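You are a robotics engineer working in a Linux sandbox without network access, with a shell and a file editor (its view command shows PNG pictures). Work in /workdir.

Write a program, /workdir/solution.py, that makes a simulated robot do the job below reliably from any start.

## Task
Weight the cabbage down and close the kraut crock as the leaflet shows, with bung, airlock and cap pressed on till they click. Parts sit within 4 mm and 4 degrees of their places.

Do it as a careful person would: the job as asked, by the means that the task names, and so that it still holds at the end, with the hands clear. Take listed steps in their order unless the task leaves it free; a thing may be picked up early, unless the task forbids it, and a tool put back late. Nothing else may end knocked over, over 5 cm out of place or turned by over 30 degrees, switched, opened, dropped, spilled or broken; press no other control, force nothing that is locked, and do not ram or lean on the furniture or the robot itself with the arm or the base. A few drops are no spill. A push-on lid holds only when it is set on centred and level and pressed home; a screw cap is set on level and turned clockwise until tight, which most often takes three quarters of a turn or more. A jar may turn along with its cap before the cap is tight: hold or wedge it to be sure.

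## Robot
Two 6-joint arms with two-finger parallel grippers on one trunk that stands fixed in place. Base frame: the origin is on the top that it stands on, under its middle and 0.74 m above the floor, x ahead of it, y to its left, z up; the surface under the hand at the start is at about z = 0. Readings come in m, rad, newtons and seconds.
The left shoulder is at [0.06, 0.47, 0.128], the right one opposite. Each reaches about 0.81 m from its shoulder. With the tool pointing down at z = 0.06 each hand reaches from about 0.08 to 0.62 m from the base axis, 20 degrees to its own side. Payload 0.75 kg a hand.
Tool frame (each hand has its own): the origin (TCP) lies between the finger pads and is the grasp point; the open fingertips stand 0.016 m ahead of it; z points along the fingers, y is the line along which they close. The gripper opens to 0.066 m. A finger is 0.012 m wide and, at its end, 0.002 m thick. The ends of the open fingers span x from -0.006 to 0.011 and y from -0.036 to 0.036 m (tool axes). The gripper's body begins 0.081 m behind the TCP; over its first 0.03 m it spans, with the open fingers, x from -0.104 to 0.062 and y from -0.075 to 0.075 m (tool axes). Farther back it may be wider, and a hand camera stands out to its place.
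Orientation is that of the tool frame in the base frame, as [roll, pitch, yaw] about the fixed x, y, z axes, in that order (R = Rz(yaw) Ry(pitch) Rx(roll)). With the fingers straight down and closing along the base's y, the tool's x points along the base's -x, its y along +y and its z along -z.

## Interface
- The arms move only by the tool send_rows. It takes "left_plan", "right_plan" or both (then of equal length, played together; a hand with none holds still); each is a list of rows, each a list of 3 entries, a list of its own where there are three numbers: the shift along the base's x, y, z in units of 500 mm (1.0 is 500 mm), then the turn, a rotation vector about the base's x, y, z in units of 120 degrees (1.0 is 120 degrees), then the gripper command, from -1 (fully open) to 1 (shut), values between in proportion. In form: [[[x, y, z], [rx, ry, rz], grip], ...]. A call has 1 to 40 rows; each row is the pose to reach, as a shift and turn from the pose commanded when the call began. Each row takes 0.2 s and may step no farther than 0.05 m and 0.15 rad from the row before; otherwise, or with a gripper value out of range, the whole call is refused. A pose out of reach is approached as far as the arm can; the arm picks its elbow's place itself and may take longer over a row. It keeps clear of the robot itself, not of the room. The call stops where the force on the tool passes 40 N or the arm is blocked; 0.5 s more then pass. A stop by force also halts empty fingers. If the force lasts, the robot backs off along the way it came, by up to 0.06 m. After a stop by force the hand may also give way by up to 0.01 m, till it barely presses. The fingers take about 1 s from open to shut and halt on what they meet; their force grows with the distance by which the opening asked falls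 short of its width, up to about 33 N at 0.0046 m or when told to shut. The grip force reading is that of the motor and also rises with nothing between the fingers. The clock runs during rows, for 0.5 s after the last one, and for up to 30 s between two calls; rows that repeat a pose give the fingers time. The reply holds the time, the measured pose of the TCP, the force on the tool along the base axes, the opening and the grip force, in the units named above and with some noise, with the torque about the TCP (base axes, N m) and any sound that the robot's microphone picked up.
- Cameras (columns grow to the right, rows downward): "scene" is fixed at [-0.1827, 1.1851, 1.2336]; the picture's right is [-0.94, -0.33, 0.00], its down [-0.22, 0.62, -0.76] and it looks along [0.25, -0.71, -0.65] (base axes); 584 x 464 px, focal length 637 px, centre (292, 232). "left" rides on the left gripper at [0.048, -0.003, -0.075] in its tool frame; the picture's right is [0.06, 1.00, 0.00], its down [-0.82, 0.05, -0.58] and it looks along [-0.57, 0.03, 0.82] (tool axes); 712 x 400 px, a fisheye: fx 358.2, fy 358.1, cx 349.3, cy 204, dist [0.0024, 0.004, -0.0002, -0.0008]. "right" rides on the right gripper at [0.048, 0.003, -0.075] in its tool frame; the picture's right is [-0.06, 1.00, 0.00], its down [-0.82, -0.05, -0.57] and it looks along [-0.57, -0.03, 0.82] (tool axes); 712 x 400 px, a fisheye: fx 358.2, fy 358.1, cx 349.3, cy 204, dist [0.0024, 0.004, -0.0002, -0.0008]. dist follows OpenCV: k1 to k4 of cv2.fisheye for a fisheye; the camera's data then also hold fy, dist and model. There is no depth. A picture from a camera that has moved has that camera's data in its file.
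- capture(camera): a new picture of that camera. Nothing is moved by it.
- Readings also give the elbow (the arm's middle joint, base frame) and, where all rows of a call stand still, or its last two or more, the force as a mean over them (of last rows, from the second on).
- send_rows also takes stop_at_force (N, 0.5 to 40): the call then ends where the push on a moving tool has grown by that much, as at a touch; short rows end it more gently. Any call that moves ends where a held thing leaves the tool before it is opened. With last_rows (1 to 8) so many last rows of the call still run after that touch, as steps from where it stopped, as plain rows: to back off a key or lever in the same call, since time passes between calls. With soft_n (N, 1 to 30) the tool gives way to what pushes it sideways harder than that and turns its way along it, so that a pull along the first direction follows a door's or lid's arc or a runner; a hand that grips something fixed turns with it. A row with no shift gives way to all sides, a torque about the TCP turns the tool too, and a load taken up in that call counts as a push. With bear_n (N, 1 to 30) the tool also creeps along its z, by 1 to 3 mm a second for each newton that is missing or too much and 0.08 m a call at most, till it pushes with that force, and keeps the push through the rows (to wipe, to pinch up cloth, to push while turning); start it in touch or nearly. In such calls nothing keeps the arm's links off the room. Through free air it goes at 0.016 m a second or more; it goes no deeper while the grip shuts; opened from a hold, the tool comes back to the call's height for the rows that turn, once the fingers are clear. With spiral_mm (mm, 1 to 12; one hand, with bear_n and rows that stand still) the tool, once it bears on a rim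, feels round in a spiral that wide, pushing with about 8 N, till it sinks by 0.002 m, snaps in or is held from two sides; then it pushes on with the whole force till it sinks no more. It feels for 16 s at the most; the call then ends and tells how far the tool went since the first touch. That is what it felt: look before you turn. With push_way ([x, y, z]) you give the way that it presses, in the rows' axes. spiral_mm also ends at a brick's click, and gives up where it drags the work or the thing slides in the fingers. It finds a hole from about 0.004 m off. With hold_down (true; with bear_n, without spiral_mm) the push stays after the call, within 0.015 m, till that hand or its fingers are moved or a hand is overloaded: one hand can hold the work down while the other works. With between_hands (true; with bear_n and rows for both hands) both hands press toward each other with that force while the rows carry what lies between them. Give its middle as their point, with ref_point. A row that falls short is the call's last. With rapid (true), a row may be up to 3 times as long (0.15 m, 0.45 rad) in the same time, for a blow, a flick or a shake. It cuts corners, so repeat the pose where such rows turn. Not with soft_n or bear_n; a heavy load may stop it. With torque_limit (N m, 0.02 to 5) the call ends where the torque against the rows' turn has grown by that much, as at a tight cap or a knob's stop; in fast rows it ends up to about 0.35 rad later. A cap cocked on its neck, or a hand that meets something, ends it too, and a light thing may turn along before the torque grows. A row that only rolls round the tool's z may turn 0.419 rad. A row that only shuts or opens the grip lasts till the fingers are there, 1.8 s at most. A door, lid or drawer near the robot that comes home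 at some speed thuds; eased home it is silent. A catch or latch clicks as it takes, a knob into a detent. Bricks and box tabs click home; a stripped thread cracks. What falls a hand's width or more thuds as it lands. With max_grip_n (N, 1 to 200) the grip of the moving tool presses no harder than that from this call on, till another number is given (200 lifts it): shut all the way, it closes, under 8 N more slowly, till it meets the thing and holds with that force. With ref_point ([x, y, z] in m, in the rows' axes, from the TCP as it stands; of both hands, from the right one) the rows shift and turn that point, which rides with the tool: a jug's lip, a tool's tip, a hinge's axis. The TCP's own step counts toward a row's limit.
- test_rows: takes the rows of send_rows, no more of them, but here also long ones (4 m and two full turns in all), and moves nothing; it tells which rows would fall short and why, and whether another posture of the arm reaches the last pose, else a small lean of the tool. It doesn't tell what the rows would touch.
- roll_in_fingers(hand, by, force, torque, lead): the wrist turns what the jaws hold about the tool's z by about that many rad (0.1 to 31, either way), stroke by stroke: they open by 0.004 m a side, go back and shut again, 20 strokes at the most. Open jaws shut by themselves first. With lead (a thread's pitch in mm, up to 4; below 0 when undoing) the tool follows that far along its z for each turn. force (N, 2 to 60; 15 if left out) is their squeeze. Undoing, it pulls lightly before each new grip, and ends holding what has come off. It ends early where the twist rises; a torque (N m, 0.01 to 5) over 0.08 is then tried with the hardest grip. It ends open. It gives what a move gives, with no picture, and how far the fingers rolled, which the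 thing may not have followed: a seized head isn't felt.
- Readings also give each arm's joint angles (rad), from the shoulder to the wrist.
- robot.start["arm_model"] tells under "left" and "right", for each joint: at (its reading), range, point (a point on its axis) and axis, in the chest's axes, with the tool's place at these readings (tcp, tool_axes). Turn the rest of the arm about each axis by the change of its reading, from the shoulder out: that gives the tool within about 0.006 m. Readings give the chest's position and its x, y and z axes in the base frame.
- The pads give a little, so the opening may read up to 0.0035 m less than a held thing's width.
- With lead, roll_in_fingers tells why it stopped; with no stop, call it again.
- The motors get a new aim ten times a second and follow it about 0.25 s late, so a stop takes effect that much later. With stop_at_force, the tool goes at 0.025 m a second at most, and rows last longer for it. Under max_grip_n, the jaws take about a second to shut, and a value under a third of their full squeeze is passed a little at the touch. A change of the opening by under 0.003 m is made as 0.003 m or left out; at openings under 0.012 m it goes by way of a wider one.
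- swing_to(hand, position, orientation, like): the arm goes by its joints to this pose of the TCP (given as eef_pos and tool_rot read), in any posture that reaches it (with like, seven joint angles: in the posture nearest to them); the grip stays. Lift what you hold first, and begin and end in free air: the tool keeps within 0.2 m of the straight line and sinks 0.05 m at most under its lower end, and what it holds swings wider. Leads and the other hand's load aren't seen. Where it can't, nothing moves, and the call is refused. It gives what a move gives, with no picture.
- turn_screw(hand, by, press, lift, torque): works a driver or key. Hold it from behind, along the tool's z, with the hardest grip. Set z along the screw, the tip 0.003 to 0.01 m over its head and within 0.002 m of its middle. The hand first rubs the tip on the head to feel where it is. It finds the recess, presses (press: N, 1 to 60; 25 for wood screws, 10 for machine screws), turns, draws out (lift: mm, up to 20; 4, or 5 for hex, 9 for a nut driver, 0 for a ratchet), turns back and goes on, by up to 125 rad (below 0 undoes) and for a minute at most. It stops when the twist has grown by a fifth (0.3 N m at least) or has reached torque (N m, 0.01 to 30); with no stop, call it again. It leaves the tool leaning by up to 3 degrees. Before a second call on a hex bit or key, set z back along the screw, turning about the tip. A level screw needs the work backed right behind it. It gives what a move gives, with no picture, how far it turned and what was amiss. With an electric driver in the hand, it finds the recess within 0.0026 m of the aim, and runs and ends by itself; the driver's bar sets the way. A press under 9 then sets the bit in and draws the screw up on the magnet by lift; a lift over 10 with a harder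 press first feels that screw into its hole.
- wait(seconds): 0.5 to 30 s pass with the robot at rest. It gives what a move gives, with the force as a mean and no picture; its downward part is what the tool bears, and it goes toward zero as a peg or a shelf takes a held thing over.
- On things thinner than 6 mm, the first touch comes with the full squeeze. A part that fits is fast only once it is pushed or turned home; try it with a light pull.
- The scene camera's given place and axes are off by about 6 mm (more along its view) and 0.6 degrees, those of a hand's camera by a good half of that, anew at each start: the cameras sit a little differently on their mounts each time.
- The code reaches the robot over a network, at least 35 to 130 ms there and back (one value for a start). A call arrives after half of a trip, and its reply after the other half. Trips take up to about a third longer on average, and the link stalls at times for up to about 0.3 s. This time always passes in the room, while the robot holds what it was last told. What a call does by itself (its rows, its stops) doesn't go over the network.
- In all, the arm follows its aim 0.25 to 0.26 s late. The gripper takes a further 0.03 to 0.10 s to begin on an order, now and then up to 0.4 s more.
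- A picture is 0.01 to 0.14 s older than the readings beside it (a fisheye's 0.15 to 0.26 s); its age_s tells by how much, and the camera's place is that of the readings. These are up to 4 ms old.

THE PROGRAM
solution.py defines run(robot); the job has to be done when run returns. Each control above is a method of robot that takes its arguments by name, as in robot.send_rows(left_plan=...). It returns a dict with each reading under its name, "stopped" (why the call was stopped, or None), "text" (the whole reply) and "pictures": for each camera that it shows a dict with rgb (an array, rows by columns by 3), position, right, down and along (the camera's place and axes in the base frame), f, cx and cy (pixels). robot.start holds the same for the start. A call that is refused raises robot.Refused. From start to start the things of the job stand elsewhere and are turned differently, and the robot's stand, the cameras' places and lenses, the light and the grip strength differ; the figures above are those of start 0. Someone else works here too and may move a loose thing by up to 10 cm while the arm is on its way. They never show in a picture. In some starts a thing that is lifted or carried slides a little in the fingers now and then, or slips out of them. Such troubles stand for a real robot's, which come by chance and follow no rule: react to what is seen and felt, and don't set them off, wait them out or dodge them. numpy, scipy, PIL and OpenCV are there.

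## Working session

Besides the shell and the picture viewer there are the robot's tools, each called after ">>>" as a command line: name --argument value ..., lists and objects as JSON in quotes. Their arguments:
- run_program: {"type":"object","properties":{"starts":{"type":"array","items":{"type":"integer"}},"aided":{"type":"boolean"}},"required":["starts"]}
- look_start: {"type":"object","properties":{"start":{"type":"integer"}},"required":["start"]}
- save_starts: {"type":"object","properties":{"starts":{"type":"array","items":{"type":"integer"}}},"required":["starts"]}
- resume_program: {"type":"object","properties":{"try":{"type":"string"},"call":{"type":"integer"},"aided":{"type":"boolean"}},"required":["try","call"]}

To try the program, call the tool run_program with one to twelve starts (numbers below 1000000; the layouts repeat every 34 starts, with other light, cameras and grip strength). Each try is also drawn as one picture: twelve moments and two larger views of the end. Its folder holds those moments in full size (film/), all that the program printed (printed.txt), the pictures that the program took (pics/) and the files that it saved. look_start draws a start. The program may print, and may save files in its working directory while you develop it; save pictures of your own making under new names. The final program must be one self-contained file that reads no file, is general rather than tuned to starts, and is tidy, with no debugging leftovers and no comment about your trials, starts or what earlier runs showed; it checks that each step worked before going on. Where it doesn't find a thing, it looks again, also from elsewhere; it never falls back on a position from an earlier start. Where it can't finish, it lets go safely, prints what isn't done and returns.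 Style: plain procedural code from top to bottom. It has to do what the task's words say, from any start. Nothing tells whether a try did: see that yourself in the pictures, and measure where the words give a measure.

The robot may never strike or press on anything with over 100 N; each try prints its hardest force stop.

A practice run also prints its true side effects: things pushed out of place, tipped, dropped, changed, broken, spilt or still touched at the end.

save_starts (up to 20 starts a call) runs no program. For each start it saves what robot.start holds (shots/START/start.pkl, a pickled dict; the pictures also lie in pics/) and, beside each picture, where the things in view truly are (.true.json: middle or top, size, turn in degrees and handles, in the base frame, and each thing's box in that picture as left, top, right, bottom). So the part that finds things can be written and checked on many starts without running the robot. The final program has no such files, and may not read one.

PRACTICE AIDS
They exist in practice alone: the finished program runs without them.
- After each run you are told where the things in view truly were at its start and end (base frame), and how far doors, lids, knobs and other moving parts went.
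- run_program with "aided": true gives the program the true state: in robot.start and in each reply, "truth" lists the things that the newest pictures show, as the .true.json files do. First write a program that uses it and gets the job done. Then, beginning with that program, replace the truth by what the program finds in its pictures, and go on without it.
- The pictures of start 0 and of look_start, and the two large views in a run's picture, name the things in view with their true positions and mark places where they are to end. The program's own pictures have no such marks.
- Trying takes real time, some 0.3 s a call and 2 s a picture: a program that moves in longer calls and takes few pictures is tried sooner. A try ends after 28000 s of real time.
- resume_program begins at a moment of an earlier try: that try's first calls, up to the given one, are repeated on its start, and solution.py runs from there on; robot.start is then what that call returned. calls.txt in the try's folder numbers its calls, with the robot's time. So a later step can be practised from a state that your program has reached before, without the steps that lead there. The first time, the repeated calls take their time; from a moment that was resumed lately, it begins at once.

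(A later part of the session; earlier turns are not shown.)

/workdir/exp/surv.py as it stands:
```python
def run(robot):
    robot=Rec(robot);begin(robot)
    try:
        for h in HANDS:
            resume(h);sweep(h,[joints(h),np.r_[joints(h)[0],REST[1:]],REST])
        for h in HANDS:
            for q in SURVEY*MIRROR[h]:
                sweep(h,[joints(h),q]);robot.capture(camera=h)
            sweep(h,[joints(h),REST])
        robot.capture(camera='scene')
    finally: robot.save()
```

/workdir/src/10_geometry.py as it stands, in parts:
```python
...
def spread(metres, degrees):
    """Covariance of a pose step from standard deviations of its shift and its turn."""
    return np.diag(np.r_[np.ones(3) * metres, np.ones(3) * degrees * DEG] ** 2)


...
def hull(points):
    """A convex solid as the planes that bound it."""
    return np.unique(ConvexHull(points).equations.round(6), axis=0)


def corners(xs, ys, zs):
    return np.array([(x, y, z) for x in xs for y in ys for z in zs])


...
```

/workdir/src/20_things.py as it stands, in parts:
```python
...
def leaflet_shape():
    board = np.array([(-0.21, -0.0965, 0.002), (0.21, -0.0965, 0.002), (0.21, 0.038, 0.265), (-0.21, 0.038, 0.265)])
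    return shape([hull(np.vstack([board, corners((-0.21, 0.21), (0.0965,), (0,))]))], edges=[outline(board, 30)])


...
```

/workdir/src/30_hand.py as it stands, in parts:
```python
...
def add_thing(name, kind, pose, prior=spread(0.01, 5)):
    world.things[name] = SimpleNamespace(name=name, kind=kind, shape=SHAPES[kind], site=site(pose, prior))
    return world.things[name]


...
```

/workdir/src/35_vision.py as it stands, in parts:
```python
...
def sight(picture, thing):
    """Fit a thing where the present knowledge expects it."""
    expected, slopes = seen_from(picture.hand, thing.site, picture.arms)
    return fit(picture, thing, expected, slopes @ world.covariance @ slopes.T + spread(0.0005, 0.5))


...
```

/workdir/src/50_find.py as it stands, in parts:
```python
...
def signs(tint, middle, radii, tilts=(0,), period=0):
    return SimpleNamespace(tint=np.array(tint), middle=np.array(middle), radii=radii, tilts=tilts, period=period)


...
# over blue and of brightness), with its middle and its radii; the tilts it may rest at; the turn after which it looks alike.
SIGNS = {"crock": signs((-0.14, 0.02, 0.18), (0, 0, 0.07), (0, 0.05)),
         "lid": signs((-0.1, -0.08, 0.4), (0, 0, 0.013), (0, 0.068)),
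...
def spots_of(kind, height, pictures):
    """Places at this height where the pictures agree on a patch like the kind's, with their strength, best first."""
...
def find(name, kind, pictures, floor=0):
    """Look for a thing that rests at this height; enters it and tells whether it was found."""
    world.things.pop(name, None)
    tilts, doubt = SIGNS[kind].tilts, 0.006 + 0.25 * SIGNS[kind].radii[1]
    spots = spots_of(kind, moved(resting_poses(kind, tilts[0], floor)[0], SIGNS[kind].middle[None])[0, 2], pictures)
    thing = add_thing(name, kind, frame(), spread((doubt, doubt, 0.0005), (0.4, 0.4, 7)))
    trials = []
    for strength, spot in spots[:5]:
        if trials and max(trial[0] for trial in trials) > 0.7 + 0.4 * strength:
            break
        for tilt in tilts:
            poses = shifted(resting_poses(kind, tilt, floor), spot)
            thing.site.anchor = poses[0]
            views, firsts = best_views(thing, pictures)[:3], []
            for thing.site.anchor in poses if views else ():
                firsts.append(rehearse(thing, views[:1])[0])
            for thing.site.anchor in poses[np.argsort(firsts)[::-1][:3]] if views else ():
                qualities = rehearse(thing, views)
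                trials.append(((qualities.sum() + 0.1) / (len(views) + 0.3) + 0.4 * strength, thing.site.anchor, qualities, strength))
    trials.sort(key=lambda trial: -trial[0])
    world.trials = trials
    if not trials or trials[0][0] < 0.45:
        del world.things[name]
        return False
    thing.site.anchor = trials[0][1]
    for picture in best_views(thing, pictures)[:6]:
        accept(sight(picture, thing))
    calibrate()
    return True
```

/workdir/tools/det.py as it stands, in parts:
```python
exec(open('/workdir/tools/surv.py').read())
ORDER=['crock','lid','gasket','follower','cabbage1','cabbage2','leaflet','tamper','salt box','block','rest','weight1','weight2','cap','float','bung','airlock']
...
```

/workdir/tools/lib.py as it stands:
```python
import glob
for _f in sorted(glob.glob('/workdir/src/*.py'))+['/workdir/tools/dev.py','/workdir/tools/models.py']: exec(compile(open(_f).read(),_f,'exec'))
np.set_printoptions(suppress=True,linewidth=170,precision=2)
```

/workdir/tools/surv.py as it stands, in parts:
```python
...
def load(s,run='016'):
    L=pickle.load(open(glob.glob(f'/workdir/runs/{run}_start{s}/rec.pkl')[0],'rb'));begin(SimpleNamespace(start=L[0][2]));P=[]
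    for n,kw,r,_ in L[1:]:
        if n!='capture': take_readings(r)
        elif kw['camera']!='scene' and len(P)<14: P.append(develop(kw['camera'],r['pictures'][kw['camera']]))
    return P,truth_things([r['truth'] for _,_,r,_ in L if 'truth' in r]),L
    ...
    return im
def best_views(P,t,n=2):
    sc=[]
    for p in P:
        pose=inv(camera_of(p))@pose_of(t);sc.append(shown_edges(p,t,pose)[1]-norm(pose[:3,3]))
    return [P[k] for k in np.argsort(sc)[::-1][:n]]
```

```bash
cd /workdir && sed -i 's/def best_views(P,t,n=2)/def top_views(P,t,n=2)/' tools/surv.py && export OMP_NUM_THREADS=1 OPENBLAS_NUM_THREADS=1; python tools/det.py 37 -v
```

```text
37:
   !! crock     err -1mm -1deg score 0.31 q[0.2 0.2 0.2] col 0.24 second 0.27 3.2s
      lid       err 3mm 0deg score 0.81 q[0.76 0.55 0.67] col 0.46 second 0.39 2.1s
      gasket    err 5mm 0deg score 0.91 q[0.74 0.63 0.68] col 0.66 second 0.00 1.4s
      follower  err 4mm 1deg score 0.94 q[0.72 0.75 0.69] col 0.63 second 0.00 1.9s
      cabbage1  err 5mm 0deg score 0.58 q[0.38 0.35] col 0.53 second 0.45 2.0s
   !! cabbage2  err 14mm 0deg score 0.45 q[0.2  0.39 0.2 ] col 0.45 second 0.28 2.5s
   !! leaflet   err 103mm 178deg score 0.78 q[0.74 0.46 0.85] col 0.33 second 0.76 10.9s
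      tamper    err 5mm 0deg score 0.81 q[0.68 0.56 0.64] col 0.52 second 0.39 3.2s
      salt box  err 3mm 1deg score 0.68 q[0.67 0.48] col 0.34 second 0.26 10.9s
      block     err 4mm 0deg score 0.93 q[0.75 0.63 0.82] col 0.59 second 0.00 3.3s
      rest      err 5mm 1deg score 0.70 q[0.44 0.58 0.43] col 0.57 second 0.24 9.3s
      weight1   err 5mm 1deg score 0.86 q[0.61 0.62 0.78] col 0.54 second 0.80 7.4s
      weight2   err 6mm 0deg score 0.80 q[0.61 0.57 0.67] col 0.53 second 0.00 5.6s
      cap       err 4mm 0deg score 1.08 q[0.79 0.75 0.79] col 0.86 second 0.00 2.7s
      float     err 2mm 0deg score 1.03 q[0.8  0.85 0.74] col 0.70 second 0.00 3.7s
      bung      err 3mm 0deg score 0.91 q[0.65 0.64 0.69] col 0.70 second 0.00 4.4s
      airlock   err 2mm 0deg score 0.57 q[0.38 0.36 0.2 ] col 0.65 second 0.46 11.4s  [86s]
```

```bash
cd /workdir && export OMP_NUM_THREADS=1 OPENBLAS_NUM_THREADS=1; python - <<'E'
exec(open('/workdir/tools/surv.py').read())
for s in (37,50,63,34):
    P,T,L=load(s);print(s,T['crock'][1][:2,3],[(round(a,2),b[:2]) for a,b in spots_of('crock',.07,P)[:4]])
    t=add_thing('crock','crock',T['crock'][1],spread((.018,.018,.0005),(.4,.4,7)))
    for p in best_views(t,P)[:5]:
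        t0=time.time();x=sight(p,t);print('   ',P.index(p) if 0 else [q is p for q in P].index(True),f'q{x.quality:.2f} s{x.surprise:.0f} v{x.share:.2f} {time.time()-t0:.2f}s',end='')
    print()
E
```

```text
37 [0.28 0.  ] [(np.float64(0.24), array([ 0.23, -0.7 ])), (np.float64(0.14), array([-0.06, -0.08])), (np.float64(0.11), array([ 0.75, -0.49])), (np.float64(0.09), array([-0.06, -0.31]))]
    11 q0.60 s2 v0.79 0.24s    4 q0.53 s1 v0.82 0.23s    9 q0.55 s2 v0.90 0.11s    2 q0.55 s1 v0.65 0.10s    8 q0.64 s2 v0.58 0.08s
50 [ 0.2  -0.01] [(np.float64(0.23), array([ 0.23, -0.69])), (np.float64(0.13), array([ 0.33, -0.69])), (np.float64(0.1), array([ 0.67, -0.48])), (np.float64(0.08), array([ 0.67, -0.61]))]
    4 q0.62 s1 v0.90 0.23s    11 q0.66 s1 v0.63 0.20s    9 q0.66 s0 v0.64 0.11s    5 q0.63 s1 v0.54 0.11s    12 q0.61 s1 v0.62 0.12s
63 [ 0.27 -0.05] [(np.float64(0.12), array([ 0.22, -0.73])), (np.float64(0.09), array([-0.06, -0.09])), (np.float64(0.08), array([-0.06, -0.31])), (np.float64(0.07), array([-0.06,  0.29]))]
    4 q0.62 s1 v0.87 0.24s    9 q0.56 s2 v0.83 0.12s    11 q0.57 s2 v0.57 0.16s    13 q0.59 s2 v0.64 0.15s    8 q0.60 s2 v0.75 0.12s
34 [ 0.24 -0.1 ] [(np.float64(0.18), array([ 0.21, -0.78])), (np.float64(0.12), array([-0.06, -0.09])), (np.float64(0.12), array([ 0.36, -0.81])), (np.float64(0.1), array([ 0.3, -0.8]))]
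    4 q0.58 s1 v0.89 0.19s    8 q0.66 s1 v0.88 0.15s    13 q0.67 s1 v0.68 0.20s    9 q0.60 s1 v0.63 0.11s    11 q0.74 s1 v0.37 0.12s
```

```bash
cd /workdir && python - <<'E'
s=open('src/50_find.py').read()
s=s.replace('"crock": signs((-0.14, 0.02, 0.18), (0, 0, 0.07), (0, 0.05))','"crock": signs((-0.12, -0.03, 0.2), (0, 0, 0.09), (0, 0.075))')
s=s.replace("spots[:5]","spots[:8]").replace("> 0.7 + 0.4 * strength","> 0.62 + 0.4 * strength").replace("trials[0][0] < 0.45","trials[0][0] < 0.37")
open('src/50_find.py','w').write(s)
s=open('src/20_things.py').read()
s=s.replace("hull(np.vstack([board, corners((-0.21, 0.21), (0.0965,), (0,))]))","hull(np.vstack([board, board + 0.01 * Y]))")
open('src/20_things.py','w').write(s)
E
export OMP_NUM_THREADS=1 OPENBLAS_NUM_THREADS=1; (python tools/det.py 34 37 39 43 46 50 -v > /tmp/d1.txt & python tools/det.py 53 57 60 63 64 67 -v > /tmp/d2.txt; wait); cat /tmp/d1.txt /tmp/d2.txt | grep -E '^[0-9]|!!|airlock'
```

```text
34:
      airlock   err 4mm 0deg score 0.70 q[0.47 0.46 0.41] col 0.67 second 0.58 16.4s  [76s]
37:
   !! cabbage2  err 9mm 0deg score 0.49 q[0.34 0.2  0.37] col 0.46 second 0.33 2.6s
   !! leaflet   err 108mm 178deg score 0.73 q[0.74 0.71 0.43] col 0.33 second 0.63 8.1s
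      airlock   err 3mm 1deg score 0.58 q[0.39 0.35 0.2 ] col 0.65 second 0.36 16.5s  [70s]
39:
   !! cabbage1  err 10mm 0deg score 0.50 q[0.43 0.37 0.2 ] col 0.43 second 0.50 2.6s
   !! leaflet   err 8mm 1deg score 0.86 q[0.69 0.78 0.82] col 0.35 second 0.53 7.0s
   !! tamper    err 9mm 1deg score 0.75 q[0.62] col 0.49 second 0.42 3.2s
      airlock   err 3mm 1deg score 0.72 q[0.48 0.57 0.37] col 0.64 second 0.56 16.8s  [77s]
43:
   !! crock     err -1mm -1deg score 0.31 q[0.2 0.2 0.2] col 0.25 second 0.31 5.5s
   !! cabbage2  err 9mm 0deg score 0.50 q[0.33 0.42 0.2 ] col 0.46 second 0.36 2.8s
   !! leaflet   err 76mm 0deg score 0.74 q[0.71 0.67 0.6 ] col 0.29 second 0.33 7.7s
      airlock   err 6mm 1deg score 0.80 q[0.52 0.52 0.61] col 0.67 second 0.59 9.1s  [67s]
46:
   !! crock     err -1mm -1deg score 0.32 q[0.2 0.2 0.2] col 0.27 second 0.32 5.0s
   !! leaflet   err 150mm 179deg score 0.68 q[0.82 0.78 0.2 ] col 0.27 second 0.68 12.1s
      airlock   err 3mm 0deg score 0.76 q[0.62 0.46 0.44] col 0.67 second 0.38 12.4s  [73s]
50:
   !! crock     err -1mm -1deg score 0.31 q[0.2 0.2 0.2] col 0.25 second 0.31 6.2s
      airlock   err 3mm 0deg score 0.86 q[0.62 0.63 0.6 ] col 0.67 second 0.00 4.0s  [58s]
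53:
   !! crock     err -1mm -1deg score 0.36 q[0.2 0.2 0.2] col 0.36 second 0.31 5.9s
      airlock   err 4mm 0deg score 0.80 q[0.52 0.57 0.53] col 0.69 second 0.00 3.9s  [81s]
57:
   !! crock     err -1mm -1deg score 0.33 q[0.2 0.2 0.2] col 0.28 second 0.29 5.2s
   !! follower  err 4mm 30deg score 0.51 q[0.45 0.2  0.4 ] col 0.41 second 0.32 6.4s
   !! cabbage1  err 10mm 0deg score 0.53 q[0.43 0.2  0.39] col 0.48 second 0.52 2.4s
   !! cabbage2  err 11mm 0deg score 0.61 q[0.44 0.38] col 0.52 second 0.31 2.6s
   !! leaflet   err 19mm 153deg score 0.78 q[0.75 0.84 0.49] col 0.31 second 0.52 6.3s
   !! weight2   err 9mm 0deg score 0.83 q[0.59 0.67 0.71] col 0.50 second 0.00 5.8s
      airlock   err 2mm 1deg score 0.65 q[0.5  0.37] col 0.56 second 0.48 17.2s  [89s]
60:
   !! leaflet   err 172mm 178deg score 0.73 q[0.85 0.87 0.2 ] col 0.30 second 0.73 9.4s
      airlock   err 4mm 1deg score 0.85 q[0.59 0.54 0.66] col 0.70 second 0.00 4.3s  [66s]
63:
   !! crock     err -1mm -1deg score 0.27 q[0.2 0.2 0.2] col 0.14 second 0.26 5.4s
   !! tamper    err 9mm 0deg score 0.84 q[0.78 0.7  0.71] col 0.36 second 0.00 2.4s
   !! salt box  err 27mm 89deg score 0.39 q[0.2  0.39] col 0.23 second 0.34 16.1s
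   !! bung      err 1072mm 90deg score 0.52 q[0.45] col 0.24 second 0.51 14.6s
      airlock   err 6mm 0deg score 0.69 q[0.44 0.46 0.43] col 0.64 second 0.54 16.4s  [107s]
64:
   !! crock     err -1mm -1deg score 0.33 q[0.2 0.2] col 0.28 second 0.32 5.7s
   !! cabbage1  err 8mm 0deg score 0.63 q[0.47 0.41] col 0.50 second 0.45 2.1s
   !! leaflet   err 38mm 1deg score 0.81 q[0.69 0.73 0.75] col 0.31 second 0.70 6.4s
   !! bung      err 4mm 180deg score 0.93 q[0.75 0.76 0.64] col 0.63 second 0.00 4.6s
      airlock   err 5mm 1deg score 0.75 q[0.57 0.54 0.42] col 0.63 second 0.48 12.4s  [63s]
67:
   !! crock     err 705mm 0deg score 0.38 q[0.2 0.2 0.2] col 0.42 second 0.35 4.8s
   !! cabbage1  err 9mm 0deg score 0.52 q[0.39 0.35 0.2 ] col 0.50 second 0.44 2.4s
   !! cabbage2  err 14mm 0deg score 0.45 q[0.42 0.38] col 0.15 second 0.44 2.6s
   !! leaflet   err 88mm 179deg score 0.77 q[0.86 0.79 0.34] col 0.35 second 0.60 7.0s
      airlock   err 4mm 0deg score 0.79 q[0.58 0.51 0.49] col 0.71 second 0.00 4.2s  [59s]
```

```bash
cd /workdir; ls; wc -l src/*.py exp/*.py tools/*.py
```

```text
exp
pics
runs
shots
solution.py
src
start0
tools
view
   191 src/10_geometry.py
    98 src/20_things.py
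   176 src/30_hand.py
   234 src/35_vision.py
   200 src/40_motion.py
   112 src/50_find.py
   136 src/60_grips.py
   103 src/70_handling.py
    49 exp/all1.py
    32 exp/collect.py
    22 exp/press.py
    17 exp/selfcol.py
    27 exp/stair.py
    11 exp/surv.py
    47 tools/ba.py
    49 tools/base.py
     4 tools/build.py
    36 tools/cal1.py
    43 tools/cal2.py
    26 tools/cal3.py
    33 tools/cal4.py
    23 tools/col.py
    16 tools/crops.py
    23 tools/det.py
    69 tools/dev.py
    85 tools/dims.py
    31 tools/errm.py
    48 tools/fing.py
    19 tools/handgeo.py
    15 tools/lay.py
     3 tools/lib.py
    52 tools/models.py
    15 tools/mont.py
    24 tools/plan0.py
    10 tools/raw.py
    42 tools/replay.py
    33 tools/sag.py
    24 tools/sc.py
     9 tools/sheet.py
    32 tools/surv.py
    94 tools/vis.py
    13 tools/wall.py
  2326 total
```

```bash
cd /workdir; cat src/00*.py src/10_geometry.py src/20_things.py
```

```text
from types import SimpleNamespace

import cv2
import numpy as np
from scipy.linalg import block_diag
from scipy.spatial import ConvexHull
from scipy.spatial.transform import Rotation

HANDS = ("left", "right")
X, Y, Z = np.eye(3)
DEG = np.pi / 180
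inv = np.linalg.inv
norm = np.linalg.norm


# ---------------------------------------------------------------- rigid motions

def turn(axis, angle=1.0):
    """Rotation matrices for the rotation vectors axis * angle."""
    vectors = np.asarray(axis, float) * np.asarray(angle, float)[..., None]
    return Rotation.from_rotvec(vectors.reshape(-1, 3)).as_matrix().reshape(vectors.shape + (3,))


def frame(rotation=np.eye(3), origin=(0, 0, 0)):
    rotation, origin = np.asarray(rotation), np.asarray(origin)
    pose = np.zeros(np.broadcast_shapes(rotation.shape[:-2], origin.shape[:-1]) + (4, 4))
    pose[..., :3, :3], pose[..., :3, 3], pose[..., 3, 3] = rotation, origin, 1
    return pose


def moved(pose, points):
    return points @ np.swapaxes(pose[..., :3, :3], -1, -2) + pose[..., None, :3, 3]


def shifted(pose, shift):
    return frame(origin=shift) @ pose


def nudged(pose, step):
    """The pose shifted by step[:3] and turned about its own origin by step[3:]."""
    return frame(turn(step[3:]) @ pose[:3, :3], pose[:3, 3] + step[:3])


def step_to(start, goal):
    spin = Rotation.from_matrix(goal[:3, :3] @ start[:3, :3].T).as_rotvec()
    return np.r_[goal[:3, 3] - start[:3, 3], spin]


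def twist(axes, point):
    """Turns a step in these axes, about this point, into one about the base frame's origin."""
    return np.block([[axes, np.cross(point, axes.T).T], [np.zeros((3, 3)), axes]])


def unit(vectors):
    return vectors / (norm(vectors, axis=-1, keepdims=True) + 1e-12)


def angle_between(a, b):
    return np.arccos(np.clip(np.sum(unit(a) * unit(b), axis=-1), -1, 1))


def spread(metres, degrees):
    """Covariance of a pose step from standard deviations of its shift and its turn."""
    return np.diag(np.r_[np.ones(3) * metres, np.ones(3) * degrees * DEG] ** 2)


# ---------------------------------------------------------------- arm kinematics

SHOULDER = {"left": frame(origin=(0.06, 0.47, 0.128)), "right": frame(origin=(0.06, -0.47, 0.128))}
UPPER_ARM, FOREARM, HAND_LENGTH = np.array([0.05955, 0, 0.3]), 0.3, 0.1997
# The wrist stays bent one way, well away from its straight posture.
JOINT_LOW = np.array([-1.9, -1.2, 0.28, -2.6, 0.40, -2.9])
JOINT_HIGH = np.array([1.9, 1.15, 2.85, 2.6, 2.10, 2.9])


def chain(base, joints):
    """Tool pose, joint axes and points on these axes, for one or many sets of joint angles."""
    q = np.moveaxis(np.asarray(joints), -1, 0)
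    waist = base[:3, :3] @ turn(Z, q[0])
    forearm = waist @ turn(Y, q[1] + q[2])
    rolled = forearm @ turn(Z, q[3])
    tool = rolled @ turn(Y, q[4]) @ turn(Z, q[5])
    elbow = base[:3, 3] + waist @ turn(Y, q[1]) @ UPPER_ARM
    wrist = elbow + FOREARM * forearm[..., 2]
    shoulder = np.broadcast_to(base[:3, 3], elbow.shape)
    axes = [waist[..., 2], waist[..., 1], waist[..., 1], forearm[..., 2], rolled[..., 1], tool[..., 2]]
    points = [shoulder, shoulder, elbow, wrist, wrist, wrist]
    return frame(tool, wrist + HAND_LENGTH * tool[..., 2]), np.stack(axes, -2), np.stack(points, -2)


def solve_chain(base, pose):
    """Joint angles for tool poses; a pose out of reach gives a straight elbow."""
    pose = inv(base) @ pose
    wrist = pose[..., :3, 3] - HAND_LENGTH * pose[..., :3, 2]
    waist = np.arctan2(wrist[..., 1], wrist[..., 0])
    reach, upper = norm(wrist, axis=-1), norm(UPPER_ARM)
    bend = np.arccos(np.clip((reach ** 2 - upper ** 2 - FOREARM ** 2) / (2 * upper * FOREARM), -1, 1))
    offset = np.arctan2(UPPER_ARM[0], UPPER_ARM[2])
    shoulder = (np.arccos(wrist[..., 2] / reach) - offset
                - np.arctan2(FOREARM * np.sin(bend), upper + FOREARM * np.cos(bend)))
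    rest = turn(Y, -shoulder - bend - offset) @ turn(Z, -waist) @ pose[..., :3, :3]
    return np.stack([waist, shoulder, bend + offset, np.arctan2(rest[..., 1, 2], rest[..., 0, 2]),
                     np.arccos(np.clip(rest[..., 2, 2], -1, 1)),
                     np.arctan2(rest[..., 2, 1], -rest[..., 2, 0])], -1)


def joint_room(joints):
    """Angle left to the nearest joint limit; negative beyond it."""
    room = np.minimum(joints - JOINT_LOW, JOINT_HIGH - joints)
    return np.minimum(room.min(-1), joints[..., 2] - JOINT_LOW[2] - 0.12)


# ---------------------------------------------------------------- solids

def tube(inner, outer, low, high):
    return np.array([inner, outer, low, high])


def hull(points):
    """A convex solid as the planes that bound it."""
    return np.unique(ConvexHull(points).equations.round(6), axis=0)


def corners(xs, ys, zs):
    return np.array([(x, y, z) for x in xs for y in ys for z in zs])


def distance_to(solid, points):
    """Signed distance of points from a tube or a hull."""
    if solid.ndim == 2:
        return (points @ solid[:, :3].T + solid[:, 3]).max(-1)
    inner, outer, low, high = solid
    radius = np.hypot(points[..., 0], points[..., 1])
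    across = np.maximum(radius - outer, inner - radius) if inner else radius - outer
    along = np.maximum(low - points[..., 2], points[..., 2] - high)
    return np.minimum(np.maximum(across, along), 0) + np.hypot(np.maximum(across, 0), np.maximum(along, 0))


def hides(solid, points, eye, margin):
    """Which sight lines from the points to the eye pass through the solid, grown by margin."""
    rays = eye - points + 1e-12
    if solid.ndim == 2:
        rate = rays @ solid[:, :3].T
        meet = (margin - points @ solid[:, :3].T - solid[:, 3]) / rate
        enter, leave = np.where(rate < 0, meet, 0).max(1), np.where(rate > 0, meet, 1).min(1)
        return np.maximum(enter, 0) < np.minimum(leave, 1)
    inner, outer, low, high = solid
    a = np.sum(rays[:, :2] ** 2, 1)
    nearest = -np.sum(rays[:, :2] * points[:, :2], 1) / a
    miss = np.sum(points[:, :2] ** 2, 1) - a * nearest ** 2
    half, bore = (np.sqrt(np.maximum(max(r, 0) ** 2 - miss, 0) / a)
                  for r in (outer + margin, inner and inner - margin))
    ends = (np.array([[low - margin], [high + margin]]) - points[:, 2]) / rays[:, 2]
    enter = np.maximum(np.maximum(ends.min(0), nearest - half), 0)
    leave = np.minimum(np.minimum(ends.max(0), nearest + half), 1)
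    return (enter < leave) & ((enter < nearest - bore) | (leave > nearest + bore))


# ---------------------------------------------------------------- edges: rows of point and tangent

def arc(radius, height, count, centre=(0, 0), start=0, end=2 * np.pi):
    a = start + (end - start) * (np.arange(count) + 0.5) / count
    return np.stack([centre[0] + radius * np.cos(a), centre[1] + radius * np.sin(a), 0 * a + height,
                     -np.sin(a), np.cos(a), 0 * a], 1)


def line(start, end, count):
    start, end = np.array(start, float), np.array(end, float)
    points = start + (end - start) * (np.arange(count)[:, None] + 0.5) / count
    return np.hstack([points, np.tile(unit(end - start), (count, 1))])


def outline(points, count):
    return np.vstack([line(a, b, count) for a, b in zip(points, np.roll(points, -1, axis=0))])


def flanks(radius, low, high, eye):
    """The two straight edges of an upright cylinder's silhouette."""
    facing = np.arctan2(eye[1], eye[0])
    half = np.arccos(min(radius / np.hypot(eye[0], eye[1]), 1))
    count = int(np.clip((high - low) / 0.0025, 3, 14))
    sides = [radius * np.array([np.cos(a), np.sin(a), 0]) for a in (facing - half, facing + half)]
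    return np.vstack([line(side + low * Z, side + high * Z, count) for side in sides])


def horizon(radius, height, eye):
    """The silhouette of a ball."""
    way = eye - height * Z
    ring = arc(radius * np.sqrt(max(1 - radius ** 2 / (way @ way), 0)), radius ** 2 / norm(way), int(14 + 800 * radius))
    rotation = turn(unit(np.cross(Z, way)), angle_between(Z, way))
    return np.hstack([ring[:, :3] @ rotation.T + height * Z, ring[:, 3:] @ rotation.T])


# ---------------------------------------------------------------- what the things look like

def shape(solids, rings=(), cylinders=(), edges=(), balls=(), size=0):
    """Solids give occlusion and clearance; rings, edges and the silhouettes of cylinders and balls show in a picture."""
    edges = np.vstack([np.zeros((0, 6)), *(arc(radius, height, int(14 + 800 * radius)) for radius, height in rings), *edges])
    return SimpleNamespace(solids=solids, edges=edges, cylinders=cylinders, balls=balls, skin=edges[::3, :3],
                           extent=norm(edges[:, :3], axis=1).max(initial=size))


def box(half_x, half_y, low, high):
    return hull(corners((-half_x, half_x), (-half_y, half_y), (low, high)))


def box_edges(half_x, half_y, low, high):
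    top = corners((-half_x, half_x), (-half_y, half_y), (high,))[[0, 1, 3, 2]]
    bottom = top - (high - low) * Z
    return [outline(top, 12), outline(bottom, 12)] + [line(a, b, int(200 * (high - low)) + 1) for a, b in zip(bottom, top)]


def leaflet_shape():
    board = np.array([(-0.21, -0.0965, 0.002), (0.21, -0.0965, 0.002), (0.21, 0.038, 0.265), (-0.21, 0.038, 0.265)])
    return shape([hull(np.vstack([board, board + 0.01 * Y]))], edges=[outline(board, 30)])


def follower_shape():
    holes = [arc(0.0023, 0.007, 6, radius * turn(Z, k * 2 * np.pi / count)[:2, 0])
             for count, radius in ((12, 0.044), (6, 0.025)) for k in range(count)]
    return shape([tube(0, 0.058, 0, 0.007), tube(0, 0.0078, 0, 0.043)],
                 [(0.0573, 0.0072), (0.058, 0.0006), (0.006, 0.043)], [(0.0078, 0.010, 0.039)], holes)


def weight_shape():
    edges = [outline([(-0.0172, 0.0279, 0.0327), (0.0172, 0.0279, 0.0327),
                      (0.0172, 0.039, 0.0327), (-0.0172, 0.039, 0.0327)], 6)]
    for z in (0.0014, 0.0179):
        edges += [arc(0.0573, z, 36, start=0.045, end=np.pi - 0.045), arc(0.0109, z, 8, start=0.24, end=np.pi - 0.24)]
        edges += [line((side * 0.0109, 0.0026, z), (side * 0.0572, 0.0026, z), 10) for side in (1, -1)]
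    rim = 0.0573 * turn(Z, np.linspace(0.045, np.pi - 0.045, 19))[..., 0]
    return shape([hull(np.vstack([rim, rim + 0.0179 * Z])), hull(corners((-0.0172, 0.0172), (0.0279, 0.039), (0, 0.0327)))],
                 edges=edges)


def fingers_shape(width):
    edges = []
    for side in (1, -1):
        near, far, back, outer, outer_back = (
            (x, side * (width / 2 + y), z) for x, y, z in ((0.0095, 0, 0.0161), (-0.0016, 0, 0.0163), (-0.016, 0.0034, -0.03),
                                                           (0.0108, 0.0053, 0.0056), (0.0162, 0.0154, -0.02)))
        edges += [line(near, far, 8)[1:-1], line(far, back, 16)[1:], line(outer, outer_back, 16)[1:]]
    return shape([], edges=edges)


SHAPES = {
    "crock": shape([tube(0, 0.0702, 0.003, 0.0667), tube(0.0625, 0.0702, 0.003, 0.1218),
                    tube(0.0625, 0.078, 0.1158, 0.1218), tube(0.075, 0.078, 0.1158, 0.1315)],
                   [(0.078, 0.131), (0.075, 0.1317), (0.0625, 0.1218), (0.0625, 0.0667), (0.0779, 0.1158)]
                   + [(0.0702, z) for z in (0.0215, 0.025, 0.0953, 0.0988)], [(0.0702, 0.01, 0.11)]),
    "follower": follower_shape(),
    "weight": weight_shape(),
    "gasket": shape([tube(0.0632, 0.0725, 0, 0.0038)], [(r, z) for r in (0.0632, 0.0725) for z in (0, 0.0038)]),
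    "lid": shape([tube(0.0121, 0.0718, 0.0063, 0.0126), tube(0.0121, 0.0205, 0.002, 0.0365)],
                 [(0.072, 0.0126), (0.0718, 0.0063), (0.0206, 0.036), (0.0141, 0.0365), (0.0121, 0.0073)],
                 [(0.0205, 0.017, 0.033)]),
    "bung": shape([tube(0.0067, 0.0159, 0.014, 0.0278), tube(0.0067, 0.0117, 0, 0.0278)],
                  [(0.0159, 0.0278), (0.0159, 0.014), (0.0067, 0.0278), (0.0104, 0)],
                  [(0.0159, 0.015, 0.027), (0.0117, 0.004, 0.012)]),
    "airlock": shape([tube(0, 0.0175, 0.027, 0.082), tube(0, 0.0046, 0.002, 0.082)],
                     [(0.0175, 0.082), (0.0177, 0.027), (0.0035, 0), (0.0175, 0.0512), (0.0175, 0.0531)],
                     [(0.0175, 0.03, 0.08), (0.0046, 0.006, 0.024)]),
    "float": shape([tube(0, 0.0109, 0, 0.0328)], [(0.0101, 0.0328), (0.0109, 0)], [(0.0109, 0.002, 0.03)]),
    "cap": shape([tube(0, 0.0209, 0, 0.012)], [(0.021, 0.012), (0.0209, 0)], [(0.0209, 0.002, 0.01)]),
    "block": shape([box(0.06, 0.03, 0, 0.03)], edges=box_edges(0.06, 0.03, 0, 0.03)),
    "rest": shape([box(0.08, 0.0435, 0, 0.005), box(0.08, 0.039, 0, 0.0158)], edges=box_edges(0.08, 0.0435, 0, 0.005)[:2]
                  + [line((-0.078, y, 0.0158), (0.078, y, 0.0158), 14) for y in (-0.038, -0.032, 0.032, 0.038)]),
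    "salt box": shape([box(0.065, 0.055, 0, 0.11), box(0.069, 0.059, 0.102, 0.11)],
                      edges=box_edges(0.065, 0.055, 0, 0.102)[1:] + box_edges(0.069, 0.059, 0.102, 0.11)[:2]),
    "tamper": shape([tube(0, 0.04, 0, 0.08), tube(0, 0.0155, 0, 0.25), tube(0, 0.02, 0.215, 0.25)], [(0.04, 0.002)],
                    [(0.04, 0.005, 0.04), (0.04, 0.04, 0.065), (0.0158, 0.1, 0.15), (0.0158, 0.15, 0.205)],
                    balls=[(0.022, 0.231)], size=0.253),
    "cabbage": shape([hull(0.07 * Z + (0.079, 0.079, 0.07) * Rotation.create_group("I").apply(unit(X + 0.3 * Y + 0.1 * Z)))],
                     balls=[(0.0725, 0.068)], size=0.14),
    "leaflet": leaflet_shape(),
    "trunk": shape([tube(0, 0.05, 0, 0.12), hull(np.vstack([corners((-0.03, 0.03), (-0.03, 0.03), (0.1,)),
                                                            corners((-0.2, -0.1), (-0.03, 0.03), (0.6,))]))], [(0.2, 0.6)]),
    "arm base": shape([tube(0, 0.115, 0, 0.025), tube(0, 0.09, 0, 0.15)], [(0.09, 0.15)]),
}

# Where a part is pinched: its width there, the points in its own frame, and how far up the pads these may lie.
HOLDS = {"follower": (0.0156, [(0, 0, 0.030)], (0.012,)),
         "weight": (0.012, [(0, 0.0335, 0.027)], (0.006, 0.004)),
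         "gasket": (0.0093, [(0, 0.0678, 0.002)], (0.004,)),
         "lid": (0.041, [(0, 0, 0.027)], (0.010, 0.006)),
         "bung": (0.032, [(0, 0, 0.022)], (0.006, 0.004)),
         "airlock": (0.035, [(0, 0, 0.05), (0, 0, 0.062)], (0.011, 0.007)),
         "float": (0.022, [(0, 0, 0.028)], (0.005,)),
         "cap": (0.042, [(0, 0, 0.008)], (0.005, 0.003))}cat: 'src/00*.py': No such file or directory
```

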